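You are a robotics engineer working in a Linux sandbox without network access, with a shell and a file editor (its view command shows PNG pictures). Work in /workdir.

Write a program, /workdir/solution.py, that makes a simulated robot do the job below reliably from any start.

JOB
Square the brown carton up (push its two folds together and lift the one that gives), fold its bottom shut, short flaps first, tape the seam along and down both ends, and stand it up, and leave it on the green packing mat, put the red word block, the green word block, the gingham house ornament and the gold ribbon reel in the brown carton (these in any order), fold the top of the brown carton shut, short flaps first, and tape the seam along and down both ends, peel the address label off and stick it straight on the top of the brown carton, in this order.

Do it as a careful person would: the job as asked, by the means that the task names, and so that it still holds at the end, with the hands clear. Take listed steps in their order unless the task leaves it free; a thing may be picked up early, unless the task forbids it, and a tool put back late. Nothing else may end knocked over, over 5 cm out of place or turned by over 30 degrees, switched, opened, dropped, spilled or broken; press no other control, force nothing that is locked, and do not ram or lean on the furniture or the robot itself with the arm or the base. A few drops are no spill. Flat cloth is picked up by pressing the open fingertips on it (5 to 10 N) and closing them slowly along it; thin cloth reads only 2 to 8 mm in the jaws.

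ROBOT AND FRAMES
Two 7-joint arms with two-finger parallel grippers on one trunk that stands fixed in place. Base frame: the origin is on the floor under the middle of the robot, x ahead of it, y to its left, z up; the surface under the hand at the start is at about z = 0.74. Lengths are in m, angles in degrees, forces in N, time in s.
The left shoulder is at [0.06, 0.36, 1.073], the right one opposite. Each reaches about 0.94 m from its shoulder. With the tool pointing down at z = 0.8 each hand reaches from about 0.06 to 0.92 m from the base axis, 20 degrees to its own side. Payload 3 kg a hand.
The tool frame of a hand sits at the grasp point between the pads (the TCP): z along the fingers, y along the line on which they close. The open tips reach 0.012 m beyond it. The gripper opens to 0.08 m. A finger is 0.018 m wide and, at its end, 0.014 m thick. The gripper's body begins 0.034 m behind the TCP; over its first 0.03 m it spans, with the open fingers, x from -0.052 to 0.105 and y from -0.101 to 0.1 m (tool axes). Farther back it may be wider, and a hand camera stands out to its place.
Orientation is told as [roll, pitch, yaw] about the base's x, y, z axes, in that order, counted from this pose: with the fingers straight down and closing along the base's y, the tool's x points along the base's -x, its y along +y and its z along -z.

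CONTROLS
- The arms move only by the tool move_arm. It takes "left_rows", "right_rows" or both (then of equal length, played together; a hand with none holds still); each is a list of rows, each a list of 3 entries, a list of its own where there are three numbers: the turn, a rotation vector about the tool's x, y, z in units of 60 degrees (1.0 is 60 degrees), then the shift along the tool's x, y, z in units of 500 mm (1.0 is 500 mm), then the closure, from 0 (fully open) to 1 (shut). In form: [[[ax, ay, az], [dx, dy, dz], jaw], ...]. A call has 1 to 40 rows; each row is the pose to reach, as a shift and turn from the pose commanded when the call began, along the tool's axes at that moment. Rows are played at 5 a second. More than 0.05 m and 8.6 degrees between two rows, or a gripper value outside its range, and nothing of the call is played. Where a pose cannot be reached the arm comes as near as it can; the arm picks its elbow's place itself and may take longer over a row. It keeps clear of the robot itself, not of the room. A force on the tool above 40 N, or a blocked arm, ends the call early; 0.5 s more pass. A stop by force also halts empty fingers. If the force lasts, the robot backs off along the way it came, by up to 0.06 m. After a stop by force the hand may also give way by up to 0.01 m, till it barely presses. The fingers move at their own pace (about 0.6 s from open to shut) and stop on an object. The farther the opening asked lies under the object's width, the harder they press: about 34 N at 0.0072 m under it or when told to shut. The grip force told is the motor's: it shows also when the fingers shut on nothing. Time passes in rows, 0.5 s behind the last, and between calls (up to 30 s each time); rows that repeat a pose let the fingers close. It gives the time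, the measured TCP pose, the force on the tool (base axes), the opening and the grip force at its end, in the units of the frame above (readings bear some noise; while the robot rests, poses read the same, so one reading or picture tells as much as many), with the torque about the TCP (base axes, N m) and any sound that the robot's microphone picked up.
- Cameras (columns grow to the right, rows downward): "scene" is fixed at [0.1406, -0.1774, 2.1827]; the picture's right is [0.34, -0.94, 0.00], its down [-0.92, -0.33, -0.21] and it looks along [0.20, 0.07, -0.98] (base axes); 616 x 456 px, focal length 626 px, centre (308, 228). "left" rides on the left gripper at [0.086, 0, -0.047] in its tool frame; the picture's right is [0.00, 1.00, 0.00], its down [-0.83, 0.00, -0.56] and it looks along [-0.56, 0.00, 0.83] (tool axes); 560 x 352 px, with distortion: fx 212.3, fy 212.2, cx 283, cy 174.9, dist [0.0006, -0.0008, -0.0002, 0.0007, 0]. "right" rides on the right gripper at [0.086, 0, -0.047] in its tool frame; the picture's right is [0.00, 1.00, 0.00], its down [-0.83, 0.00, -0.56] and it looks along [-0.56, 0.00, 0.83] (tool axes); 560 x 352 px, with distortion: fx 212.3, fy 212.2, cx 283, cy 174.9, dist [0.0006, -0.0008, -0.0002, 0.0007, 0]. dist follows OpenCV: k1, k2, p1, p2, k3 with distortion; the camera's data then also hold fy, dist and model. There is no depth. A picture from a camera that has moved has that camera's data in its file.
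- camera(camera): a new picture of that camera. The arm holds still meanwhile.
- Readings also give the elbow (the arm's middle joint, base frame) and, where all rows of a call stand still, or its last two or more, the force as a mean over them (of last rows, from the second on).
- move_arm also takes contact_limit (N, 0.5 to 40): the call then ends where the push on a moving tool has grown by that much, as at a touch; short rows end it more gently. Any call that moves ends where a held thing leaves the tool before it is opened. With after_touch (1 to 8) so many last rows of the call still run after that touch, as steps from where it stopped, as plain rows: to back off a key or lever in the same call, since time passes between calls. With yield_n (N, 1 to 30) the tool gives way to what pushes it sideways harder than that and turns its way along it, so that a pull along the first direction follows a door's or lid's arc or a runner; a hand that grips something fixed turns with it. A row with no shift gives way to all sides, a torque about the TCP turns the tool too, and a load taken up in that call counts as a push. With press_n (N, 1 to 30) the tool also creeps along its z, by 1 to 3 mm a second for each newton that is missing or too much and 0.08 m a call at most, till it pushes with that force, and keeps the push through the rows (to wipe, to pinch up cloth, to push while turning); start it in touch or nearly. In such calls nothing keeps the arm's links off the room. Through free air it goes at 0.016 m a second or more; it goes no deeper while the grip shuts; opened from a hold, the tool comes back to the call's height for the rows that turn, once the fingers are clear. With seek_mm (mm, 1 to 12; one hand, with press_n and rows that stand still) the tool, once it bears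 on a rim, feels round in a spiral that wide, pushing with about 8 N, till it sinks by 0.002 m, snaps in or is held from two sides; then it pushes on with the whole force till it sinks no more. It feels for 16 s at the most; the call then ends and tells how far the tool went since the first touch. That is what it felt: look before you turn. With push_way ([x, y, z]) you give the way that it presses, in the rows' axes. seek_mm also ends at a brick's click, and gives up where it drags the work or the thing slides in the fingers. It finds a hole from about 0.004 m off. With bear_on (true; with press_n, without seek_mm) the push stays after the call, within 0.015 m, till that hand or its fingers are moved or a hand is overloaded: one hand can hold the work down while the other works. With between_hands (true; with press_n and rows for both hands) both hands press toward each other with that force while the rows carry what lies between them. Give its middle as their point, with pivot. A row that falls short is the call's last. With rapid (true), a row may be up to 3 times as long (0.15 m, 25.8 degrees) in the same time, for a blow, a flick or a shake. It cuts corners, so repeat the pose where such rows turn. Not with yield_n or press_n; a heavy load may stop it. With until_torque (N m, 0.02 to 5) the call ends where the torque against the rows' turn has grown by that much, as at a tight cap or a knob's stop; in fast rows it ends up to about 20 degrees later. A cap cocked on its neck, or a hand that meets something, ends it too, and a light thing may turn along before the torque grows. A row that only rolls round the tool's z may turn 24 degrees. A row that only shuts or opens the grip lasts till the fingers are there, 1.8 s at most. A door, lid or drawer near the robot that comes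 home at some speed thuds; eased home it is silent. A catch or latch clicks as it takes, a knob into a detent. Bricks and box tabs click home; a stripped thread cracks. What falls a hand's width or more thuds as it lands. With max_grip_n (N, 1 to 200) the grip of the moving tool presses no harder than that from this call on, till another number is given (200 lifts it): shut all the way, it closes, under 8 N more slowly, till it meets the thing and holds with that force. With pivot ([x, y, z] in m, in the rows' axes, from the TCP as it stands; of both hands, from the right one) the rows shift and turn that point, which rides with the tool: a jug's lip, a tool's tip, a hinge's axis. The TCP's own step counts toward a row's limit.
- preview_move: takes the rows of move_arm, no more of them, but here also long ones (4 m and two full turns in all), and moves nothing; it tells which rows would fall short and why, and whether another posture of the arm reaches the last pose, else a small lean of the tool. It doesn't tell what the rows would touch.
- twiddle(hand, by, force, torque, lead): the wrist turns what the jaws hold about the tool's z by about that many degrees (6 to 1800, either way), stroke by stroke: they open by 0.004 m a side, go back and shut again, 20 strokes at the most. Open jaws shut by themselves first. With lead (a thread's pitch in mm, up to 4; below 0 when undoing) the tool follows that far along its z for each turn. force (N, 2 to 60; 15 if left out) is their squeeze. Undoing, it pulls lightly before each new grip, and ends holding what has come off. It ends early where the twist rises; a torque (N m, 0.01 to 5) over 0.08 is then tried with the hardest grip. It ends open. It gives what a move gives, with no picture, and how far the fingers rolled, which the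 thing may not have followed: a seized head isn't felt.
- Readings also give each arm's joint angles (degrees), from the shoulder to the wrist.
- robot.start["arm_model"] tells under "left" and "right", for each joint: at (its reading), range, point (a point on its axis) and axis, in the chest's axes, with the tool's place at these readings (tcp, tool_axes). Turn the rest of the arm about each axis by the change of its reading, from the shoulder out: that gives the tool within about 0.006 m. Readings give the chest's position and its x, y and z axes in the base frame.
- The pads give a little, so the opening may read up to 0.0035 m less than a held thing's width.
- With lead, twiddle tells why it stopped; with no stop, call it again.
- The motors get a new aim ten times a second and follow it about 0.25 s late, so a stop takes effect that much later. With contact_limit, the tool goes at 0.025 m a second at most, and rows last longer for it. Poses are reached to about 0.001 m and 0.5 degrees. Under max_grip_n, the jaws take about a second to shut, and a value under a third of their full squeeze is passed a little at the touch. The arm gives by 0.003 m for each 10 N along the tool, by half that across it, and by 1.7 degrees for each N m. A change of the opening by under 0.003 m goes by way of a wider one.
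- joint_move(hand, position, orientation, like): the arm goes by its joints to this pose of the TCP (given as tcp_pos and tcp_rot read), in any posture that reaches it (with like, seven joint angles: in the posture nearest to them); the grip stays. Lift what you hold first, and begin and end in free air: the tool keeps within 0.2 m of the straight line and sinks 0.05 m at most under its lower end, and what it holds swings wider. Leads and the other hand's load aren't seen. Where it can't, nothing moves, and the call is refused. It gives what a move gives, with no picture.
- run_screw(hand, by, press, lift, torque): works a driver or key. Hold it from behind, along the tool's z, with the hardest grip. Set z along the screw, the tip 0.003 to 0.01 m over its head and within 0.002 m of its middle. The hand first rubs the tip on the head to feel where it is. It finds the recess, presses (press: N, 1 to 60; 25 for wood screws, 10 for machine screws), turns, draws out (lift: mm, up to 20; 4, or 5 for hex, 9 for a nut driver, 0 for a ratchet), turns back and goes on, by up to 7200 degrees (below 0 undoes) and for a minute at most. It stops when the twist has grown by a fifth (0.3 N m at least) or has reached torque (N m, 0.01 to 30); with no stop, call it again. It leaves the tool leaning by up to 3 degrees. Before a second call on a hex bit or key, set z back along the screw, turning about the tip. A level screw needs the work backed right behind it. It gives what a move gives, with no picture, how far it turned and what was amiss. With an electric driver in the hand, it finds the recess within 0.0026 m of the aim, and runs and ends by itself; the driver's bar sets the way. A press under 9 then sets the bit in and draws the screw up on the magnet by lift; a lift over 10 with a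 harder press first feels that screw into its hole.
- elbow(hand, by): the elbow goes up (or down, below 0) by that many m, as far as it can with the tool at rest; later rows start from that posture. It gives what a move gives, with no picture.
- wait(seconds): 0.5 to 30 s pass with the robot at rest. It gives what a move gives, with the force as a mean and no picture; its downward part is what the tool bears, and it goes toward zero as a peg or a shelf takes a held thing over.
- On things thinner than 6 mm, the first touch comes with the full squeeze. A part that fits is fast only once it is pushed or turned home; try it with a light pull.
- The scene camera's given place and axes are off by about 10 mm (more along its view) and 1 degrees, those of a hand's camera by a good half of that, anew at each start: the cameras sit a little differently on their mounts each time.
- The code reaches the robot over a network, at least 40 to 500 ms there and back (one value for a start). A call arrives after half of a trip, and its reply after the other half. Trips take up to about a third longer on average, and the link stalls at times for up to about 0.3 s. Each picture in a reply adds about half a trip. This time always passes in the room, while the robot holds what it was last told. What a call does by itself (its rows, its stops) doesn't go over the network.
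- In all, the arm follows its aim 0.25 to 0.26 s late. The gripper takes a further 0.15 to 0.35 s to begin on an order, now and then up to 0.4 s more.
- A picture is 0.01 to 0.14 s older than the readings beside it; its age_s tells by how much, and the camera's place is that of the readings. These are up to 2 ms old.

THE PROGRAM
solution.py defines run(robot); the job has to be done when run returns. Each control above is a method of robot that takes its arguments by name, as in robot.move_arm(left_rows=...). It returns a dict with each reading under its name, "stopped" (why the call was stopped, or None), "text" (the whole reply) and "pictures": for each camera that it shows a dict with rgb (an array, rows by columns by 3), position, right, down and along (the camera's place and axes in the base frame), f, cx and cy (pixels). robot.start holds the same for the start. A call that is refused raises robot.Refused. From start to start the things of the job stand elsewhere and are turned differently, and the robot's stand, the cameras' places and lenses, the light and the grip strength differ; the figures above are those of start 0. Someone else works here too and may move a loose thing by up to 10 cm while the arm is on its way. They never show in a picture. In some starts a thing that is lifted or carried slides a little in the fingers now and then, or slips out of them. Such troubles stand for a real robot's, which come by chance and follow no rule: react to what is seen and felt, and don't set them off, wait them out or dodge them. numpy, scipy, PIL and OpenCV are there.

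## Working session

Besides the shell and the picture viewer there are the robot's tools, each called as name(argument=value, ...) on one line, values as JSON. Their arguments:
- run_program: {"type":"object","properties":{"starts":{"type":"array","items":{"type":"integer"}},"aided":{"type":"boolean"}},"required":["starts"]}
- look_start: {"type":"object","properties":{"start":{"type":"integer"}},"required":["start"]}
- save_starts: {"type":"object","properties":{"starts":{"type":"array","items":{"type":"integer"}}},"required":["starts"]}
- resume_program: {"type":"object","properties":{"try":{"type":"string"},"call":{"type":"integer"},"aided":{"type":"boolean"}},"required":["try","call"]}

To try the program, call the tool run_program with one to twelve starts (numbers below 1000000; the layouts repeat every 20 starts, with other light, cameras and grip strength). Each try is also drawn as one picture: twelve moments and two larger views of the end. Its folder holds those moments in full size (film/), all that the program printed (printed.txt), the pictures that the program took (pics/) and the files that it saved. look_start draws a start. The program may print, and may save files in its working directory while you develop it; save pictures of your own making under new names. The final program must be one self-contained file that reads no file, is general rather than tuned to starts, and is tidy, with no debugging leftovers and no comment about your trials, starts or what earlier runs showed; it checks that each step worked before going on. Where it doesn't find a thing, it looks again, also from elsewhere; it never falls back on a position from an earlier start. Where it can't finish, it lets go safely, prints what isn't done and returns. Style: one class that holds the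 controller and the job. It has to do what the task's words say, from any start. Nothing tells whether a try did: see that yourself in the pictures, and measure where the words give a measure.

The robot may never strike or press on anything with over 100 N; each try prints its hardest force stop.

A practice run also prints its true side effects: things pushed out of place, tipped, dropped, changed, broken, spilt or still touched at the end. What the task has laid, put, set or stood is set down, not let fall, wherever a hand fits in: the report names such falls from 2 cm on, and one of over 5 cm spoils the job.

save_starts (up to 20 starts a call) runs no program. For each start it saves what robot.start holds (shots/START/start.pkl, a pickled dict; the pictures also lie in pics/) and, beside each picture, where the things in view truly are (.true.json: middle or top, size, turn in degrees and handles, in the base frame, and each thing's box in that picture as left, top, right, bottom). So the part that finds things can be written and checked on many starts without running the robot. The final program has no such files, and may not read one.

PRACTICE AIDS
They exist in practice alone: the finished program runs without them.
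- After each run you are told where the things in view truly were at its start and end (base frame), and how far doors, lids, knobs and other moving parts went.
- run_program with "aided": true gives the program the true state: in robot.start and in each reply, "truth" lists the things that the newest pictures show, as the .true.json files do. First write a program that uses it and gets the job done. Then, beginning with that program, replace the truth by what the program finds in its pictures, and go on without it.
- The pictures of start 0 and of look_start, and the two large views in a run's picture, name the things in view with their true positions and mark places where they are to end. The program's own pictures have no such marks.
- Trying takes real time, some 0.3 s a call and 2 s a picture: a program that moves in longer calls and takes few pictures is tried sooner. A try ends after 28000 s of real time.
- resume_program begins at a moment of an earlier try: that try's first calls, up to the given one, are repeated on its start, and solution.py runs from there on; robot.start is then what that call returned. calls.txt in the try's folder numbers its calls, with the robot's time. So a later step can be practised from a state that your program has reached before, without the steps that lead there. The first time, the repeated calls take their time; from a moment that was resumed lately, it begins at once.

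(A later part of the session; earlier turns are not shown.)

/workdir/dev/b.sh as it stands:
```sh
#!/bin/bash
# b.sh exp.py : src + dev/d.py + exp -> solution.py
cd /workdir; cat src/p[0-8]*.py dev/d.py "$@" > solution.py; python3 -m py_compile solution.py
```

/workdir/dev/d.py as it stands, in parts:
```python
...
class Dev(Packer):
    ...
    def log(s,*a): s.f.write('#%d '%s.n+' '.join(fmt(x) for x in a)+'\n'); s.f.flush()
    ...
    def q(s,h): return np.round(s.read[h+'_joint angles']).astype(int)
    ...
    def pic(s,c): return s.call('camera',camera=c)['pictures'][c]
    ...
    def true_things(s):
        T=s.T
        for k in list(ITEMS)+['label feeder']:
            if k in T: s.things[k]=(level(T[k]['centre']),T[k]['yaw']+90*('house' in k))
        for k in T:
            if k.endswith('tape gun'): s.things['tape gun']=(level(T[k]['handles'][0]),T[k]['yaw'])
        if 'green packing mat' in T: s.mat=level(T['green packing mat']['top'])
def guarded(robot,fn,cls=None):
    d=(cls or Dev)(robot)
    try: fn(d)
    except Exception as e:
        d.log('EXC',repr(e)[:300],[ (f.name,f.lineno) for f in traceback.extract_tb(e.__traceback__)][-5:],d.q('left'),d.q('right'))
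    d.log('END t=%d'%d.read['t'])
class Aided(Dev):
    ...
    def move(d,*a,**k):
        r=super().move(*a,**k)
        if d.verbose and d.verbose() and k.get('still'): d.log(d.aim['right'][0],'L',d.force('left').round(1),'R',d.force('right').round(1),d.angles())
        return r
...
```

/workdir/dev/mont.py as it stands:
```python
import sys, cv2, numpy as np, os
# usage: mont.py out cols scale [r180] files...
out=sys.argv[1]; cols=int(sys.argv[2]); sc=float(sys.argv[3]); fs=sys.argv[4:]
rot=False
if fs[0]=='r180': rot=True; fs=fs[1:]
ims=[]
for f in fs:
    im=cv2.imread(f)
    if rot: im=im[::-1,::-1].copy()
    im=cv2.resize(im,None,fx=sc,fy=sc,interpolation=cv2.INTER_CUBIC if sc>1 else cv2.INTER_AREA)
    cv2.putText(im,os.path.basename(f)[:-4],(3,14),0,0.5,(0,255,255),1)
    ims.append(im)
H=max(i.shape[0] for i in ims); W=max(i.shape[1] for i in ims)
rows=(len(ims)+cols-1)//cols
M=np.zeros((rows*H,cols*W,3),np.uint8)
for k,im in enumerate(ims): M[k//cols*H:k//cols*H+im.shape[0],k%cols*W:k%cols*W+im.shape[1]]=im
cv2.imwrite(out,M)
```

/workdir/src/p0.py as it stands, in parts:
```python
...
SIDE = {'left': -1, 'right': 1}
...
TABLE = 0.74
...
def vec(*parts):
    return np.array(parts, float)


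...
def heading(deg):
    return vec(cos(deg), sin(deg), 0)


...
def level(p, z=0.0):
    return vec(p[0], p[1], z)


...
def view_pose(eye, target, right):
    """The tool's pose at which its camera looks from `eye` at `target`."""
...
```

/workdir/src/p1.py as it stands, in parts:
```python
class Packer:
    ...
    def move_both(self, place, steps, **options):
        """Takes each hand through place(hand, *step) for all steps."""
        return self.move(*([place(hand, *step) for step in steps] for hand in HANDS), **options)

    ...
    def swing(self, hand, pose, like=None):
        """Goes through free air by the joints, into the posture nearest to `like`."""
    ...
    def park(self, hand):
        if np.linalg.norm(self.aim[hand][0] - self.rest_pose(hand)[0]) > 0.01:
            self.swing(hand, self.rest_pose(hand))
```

View /workdir/view/a.png

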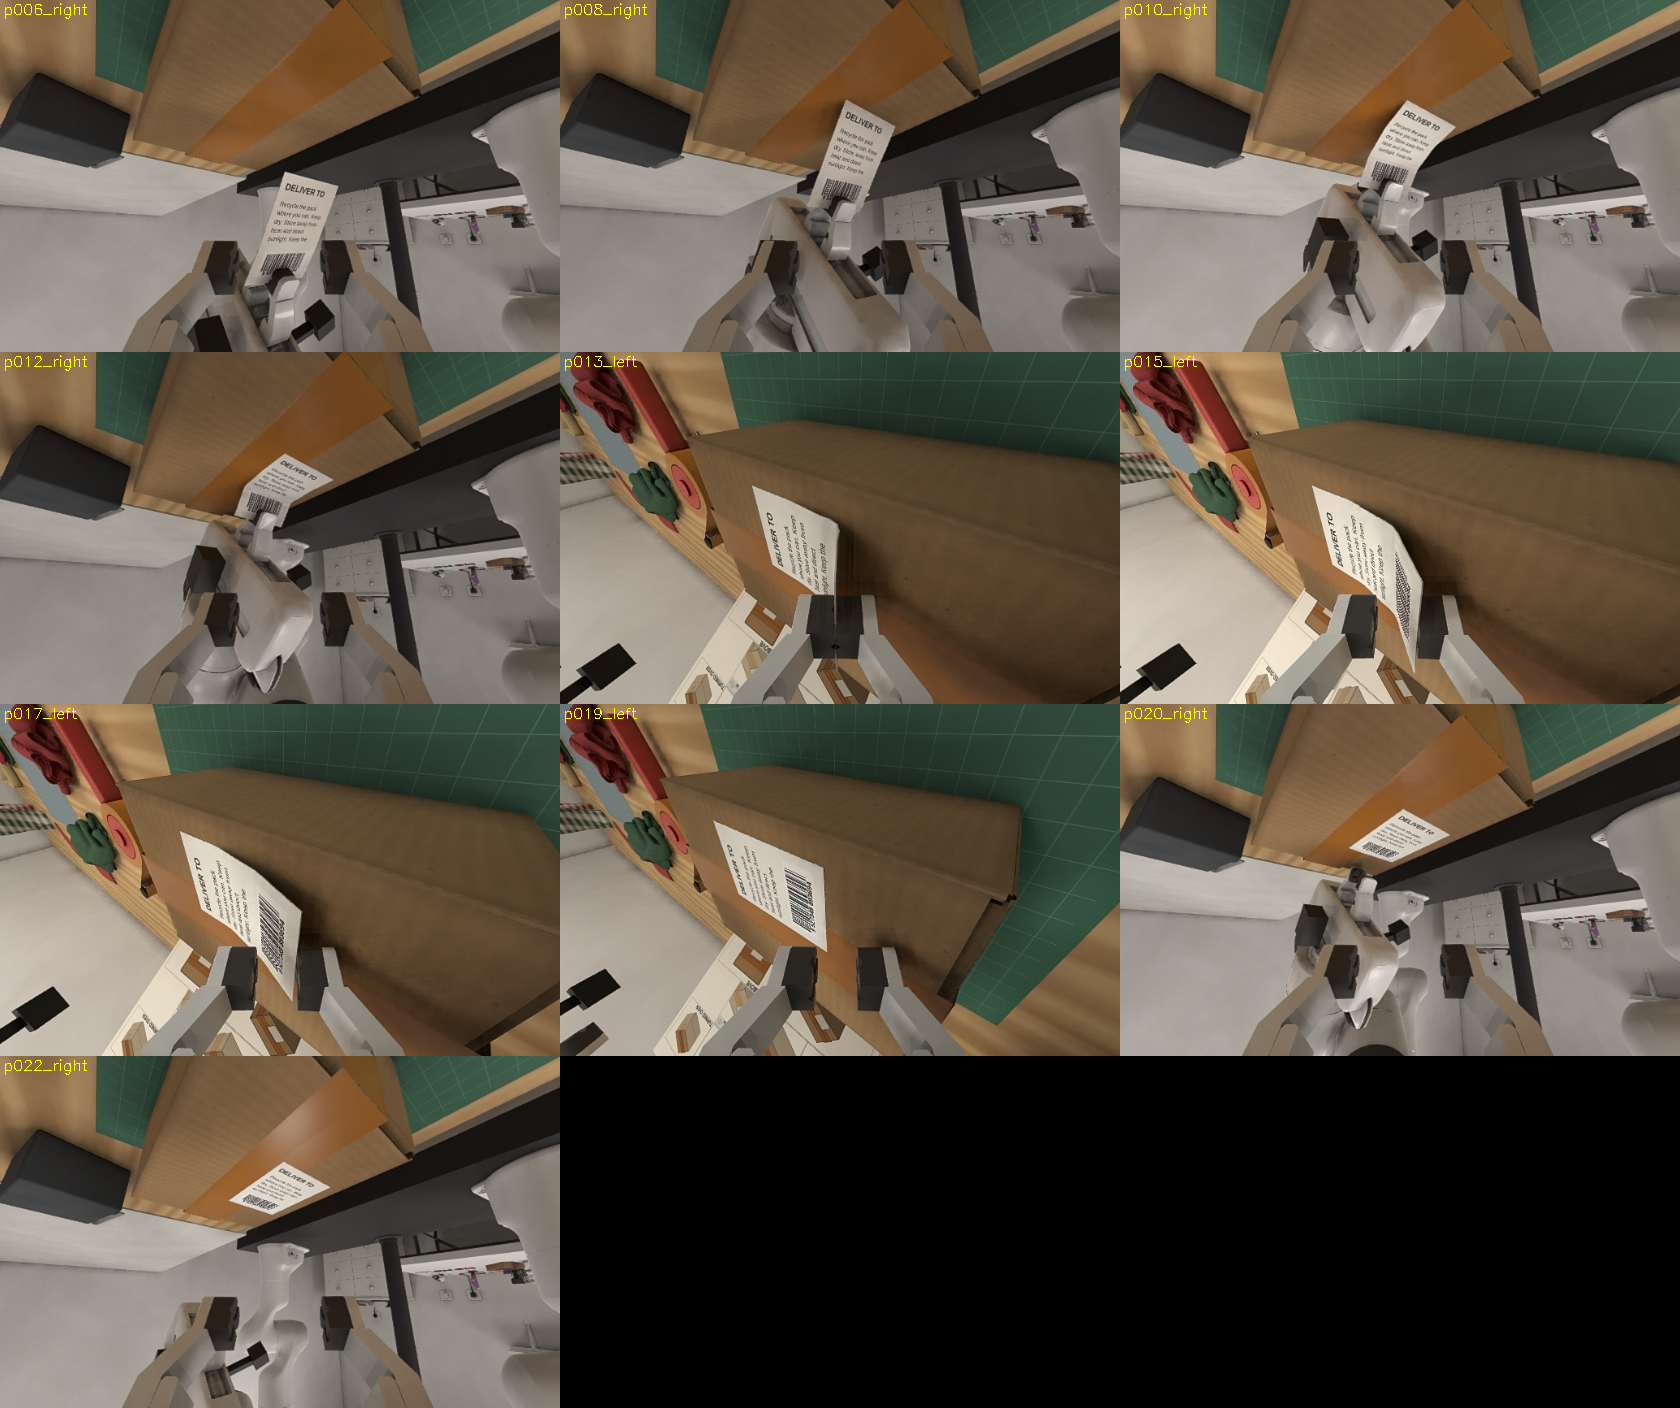

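```bash
cd /workdir
ls runs/035_start110/*.png; python3 dev/mont.py view/a.png 3 1 runs/035_start110/p0*.png; python3 - <<'E'
import cv2,numpy as np,glob
ims=[cv2.resize(cv2.imread(glob.glob('/workdir/shots/%d/pics/*scene.png'%s)[0]),None,fx=0.55,fy=0.55,interpolation=cv2.INTER_AREA) for s in range(20)]
cv2.imwrite('/workdir/view/b.png',np.vstack([np.hstack(ims[i*5:i*5+5]) for i in range(4)]))
E
```

```text
runs/035_start110/film.png
runs/035_start110/p002_left.png
runs/035_start110/p003_right.png
runs/035_start110/p005_left.png
runs/035_start110/p006_right.png
runs/035_start110/p008_left.png
runs/035_start110/p009_right.png
runs/035_start110/p011_left.png
runs/035_start110/p012_right.png
runs/035_start110/p016_scene.png
```

View /workdir/view/a.png

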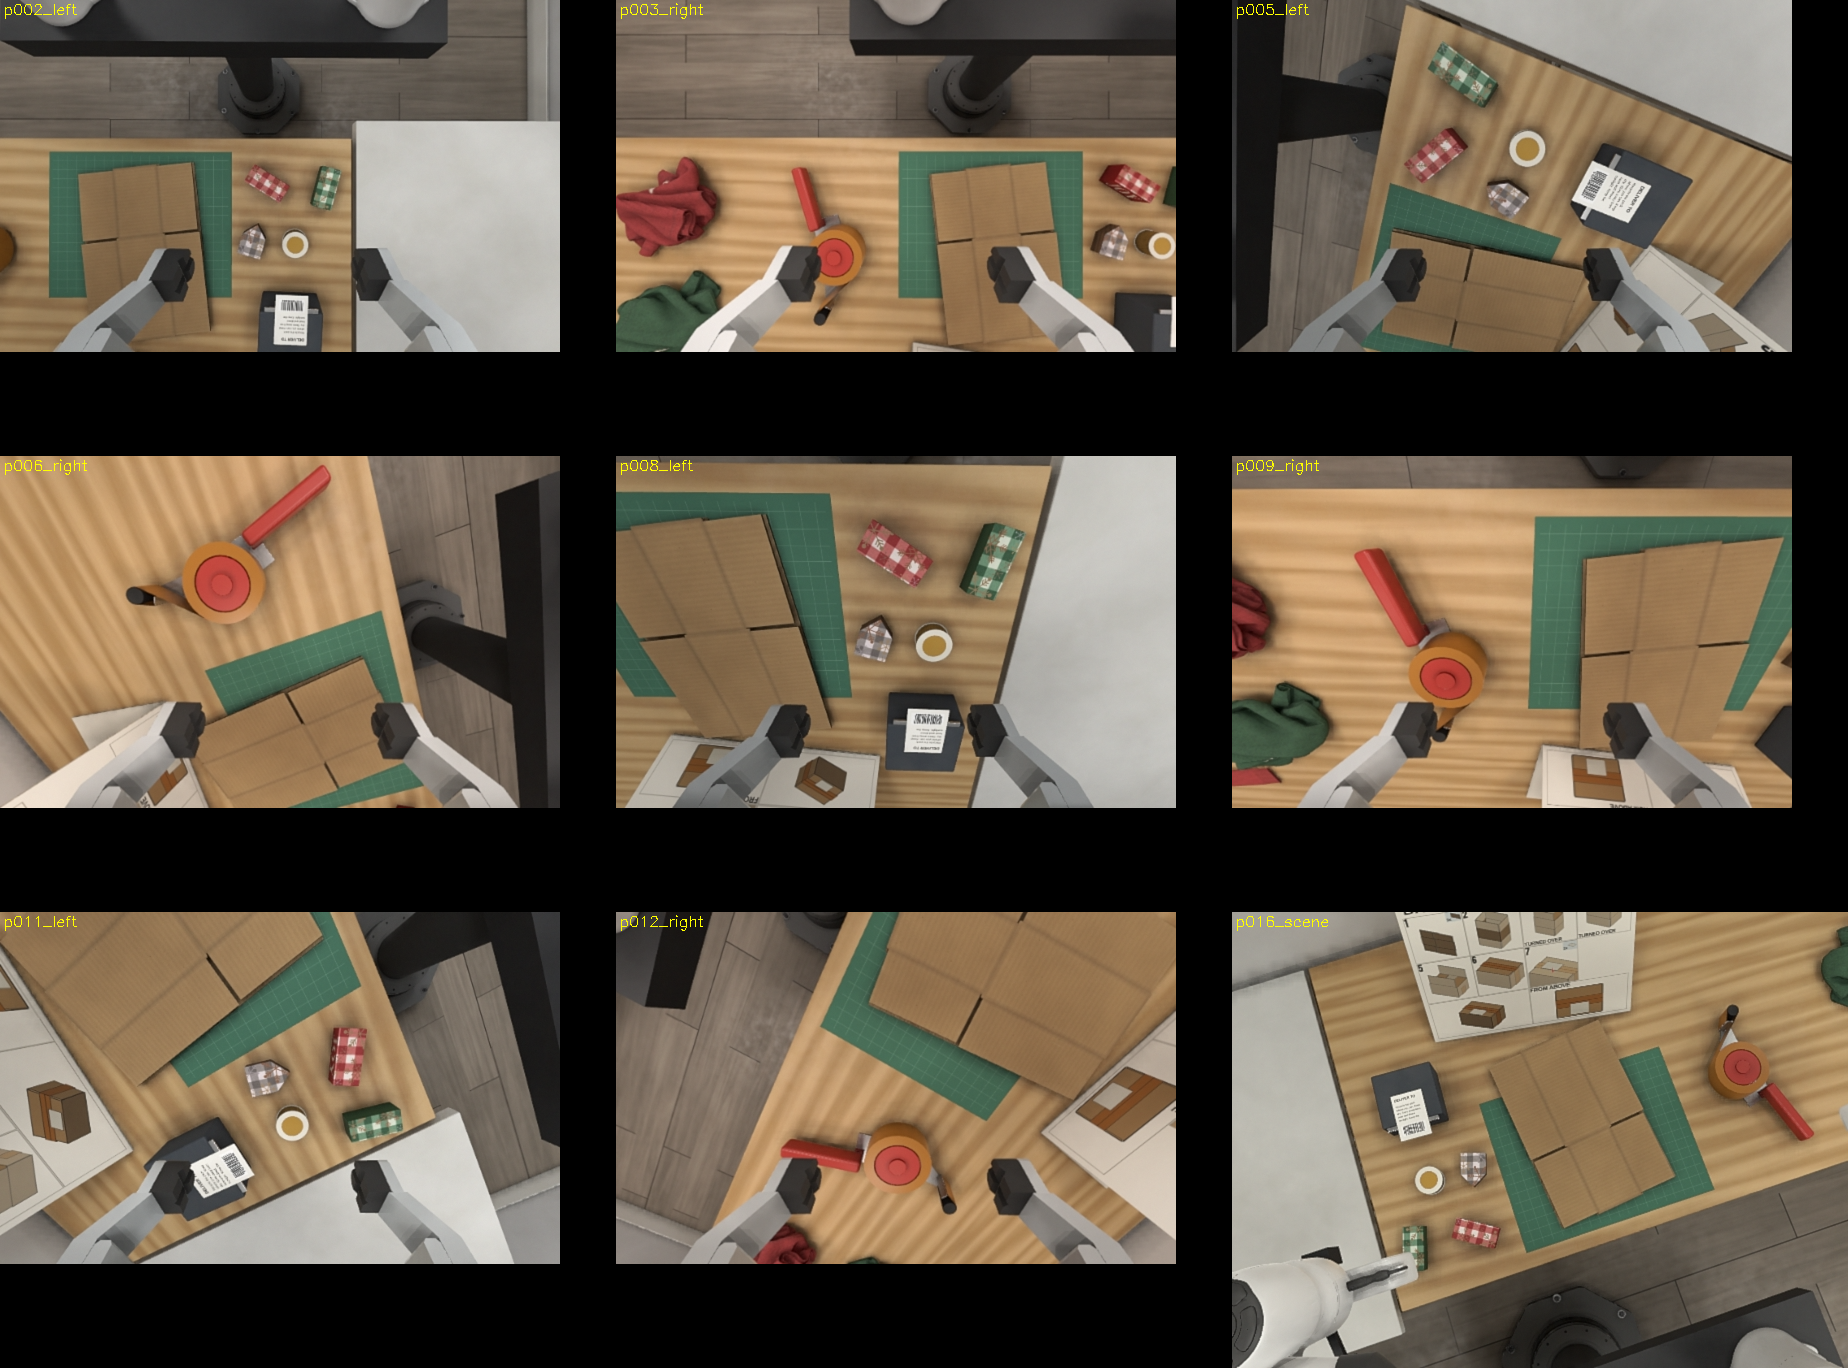

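View /workdir/view/b.png

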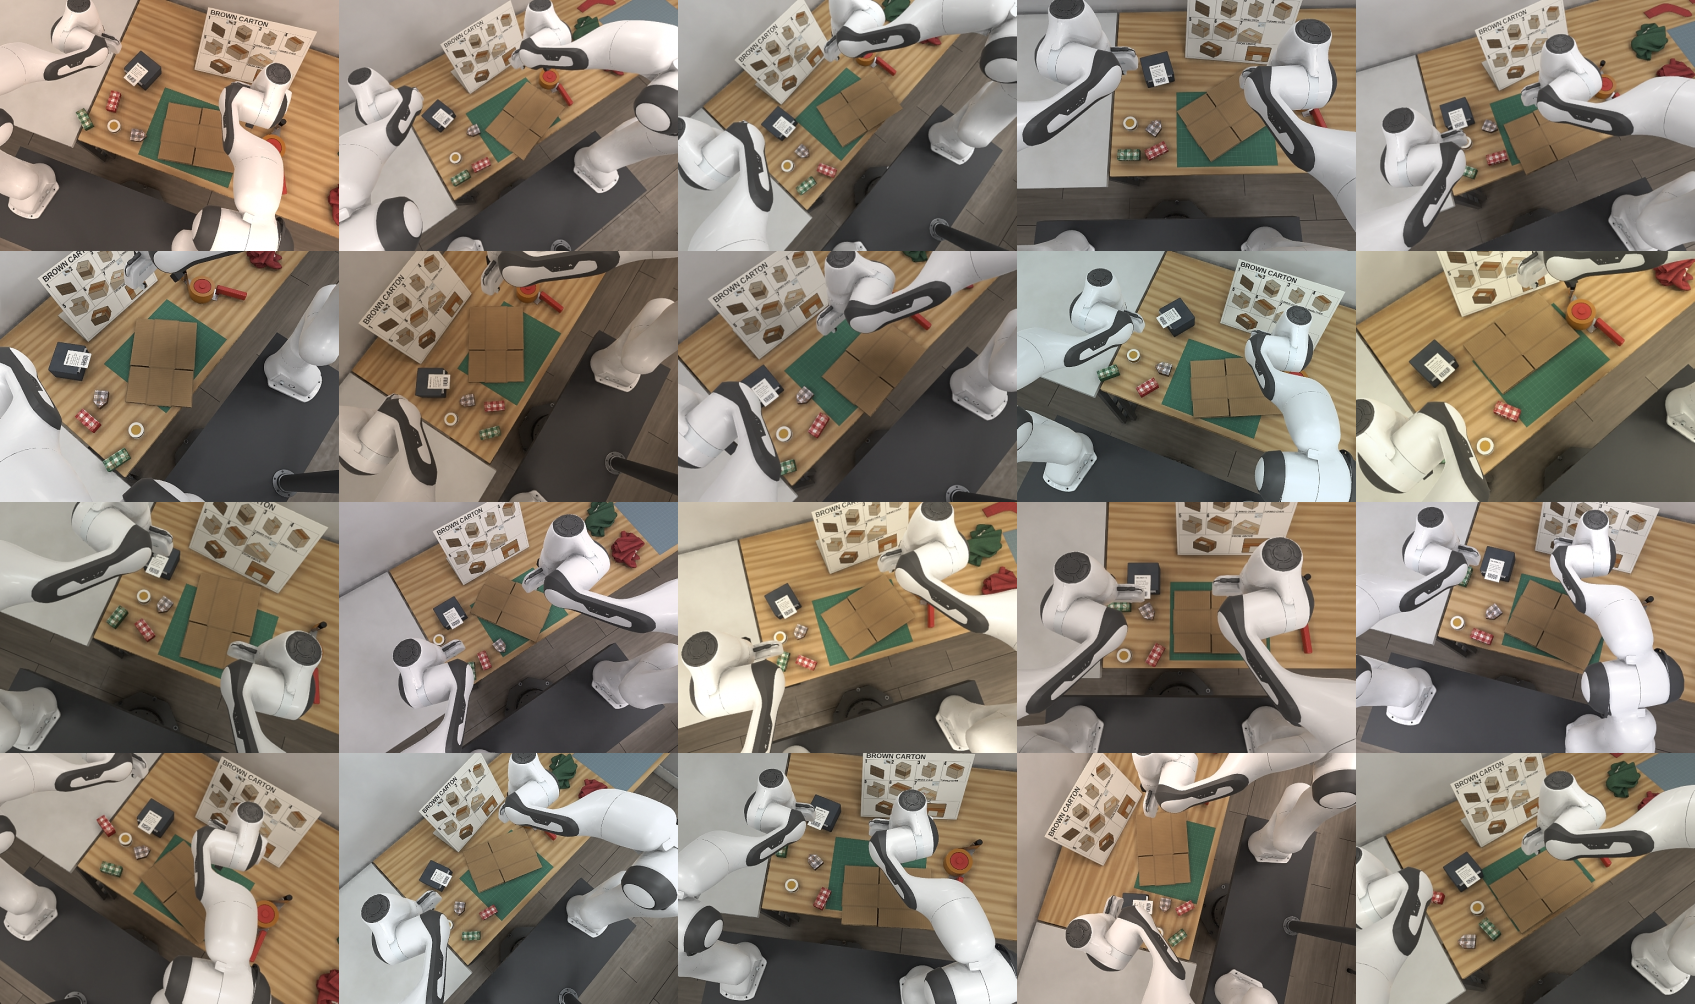

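```bash
cd /workdir; cat > dev/x5.py <<'E'
def job(d):
    d.move(*(view_pose(vec(0.42,y,1.2),vec(0.53,y-0.15*(y+0.14),TABLE),Y) for y in (0.09,-0.37))); d.pic('left'); d.pic('right'); d.true_things()
    def place(hand,yaw,x,y,z):
        out=-SIDE[hand]*Y
        return view_pose(d.mat+X*x+out*y+Z*(TABLE+z),d.mat+X*0.02+out*(y-0.11)+Z*TABLE,heading(90+SIDE[hand]*yaw))
    for st in ((70,-0.02,0.27,0.36),(0,-0.12,0.19,0.34),(-70,0.04,0.2,0.38)):
        d.move_both(place,[st]); d.pic('left'); d.pic('right'); d.log(d.q('left'),d.q('right'))
    d.true_things(); d.park('left'); d.park('right')
    over=lambda p,z: view_pose(level(p,TABLE+z),level(p,TABLE)+0.02*X,Y)
    d.swing('right',over(d.things['tape gun'][0]+0.08*heading(d.things['tape gun'][1]),0.33)); d.pic('right')
    for k in ('red word block','gingham house ornament'):
        d.swing('left',over(d.things[k][0],0.3)); d.pic('left')
    d.swing('left',over(vec(*d.T['address label']['centre']),0.3)); d.pic('left')
def run(robot): guarded(robot,job,Aided)
E
dev/b.sh dev/x5.py
```

```text
(no output)
```

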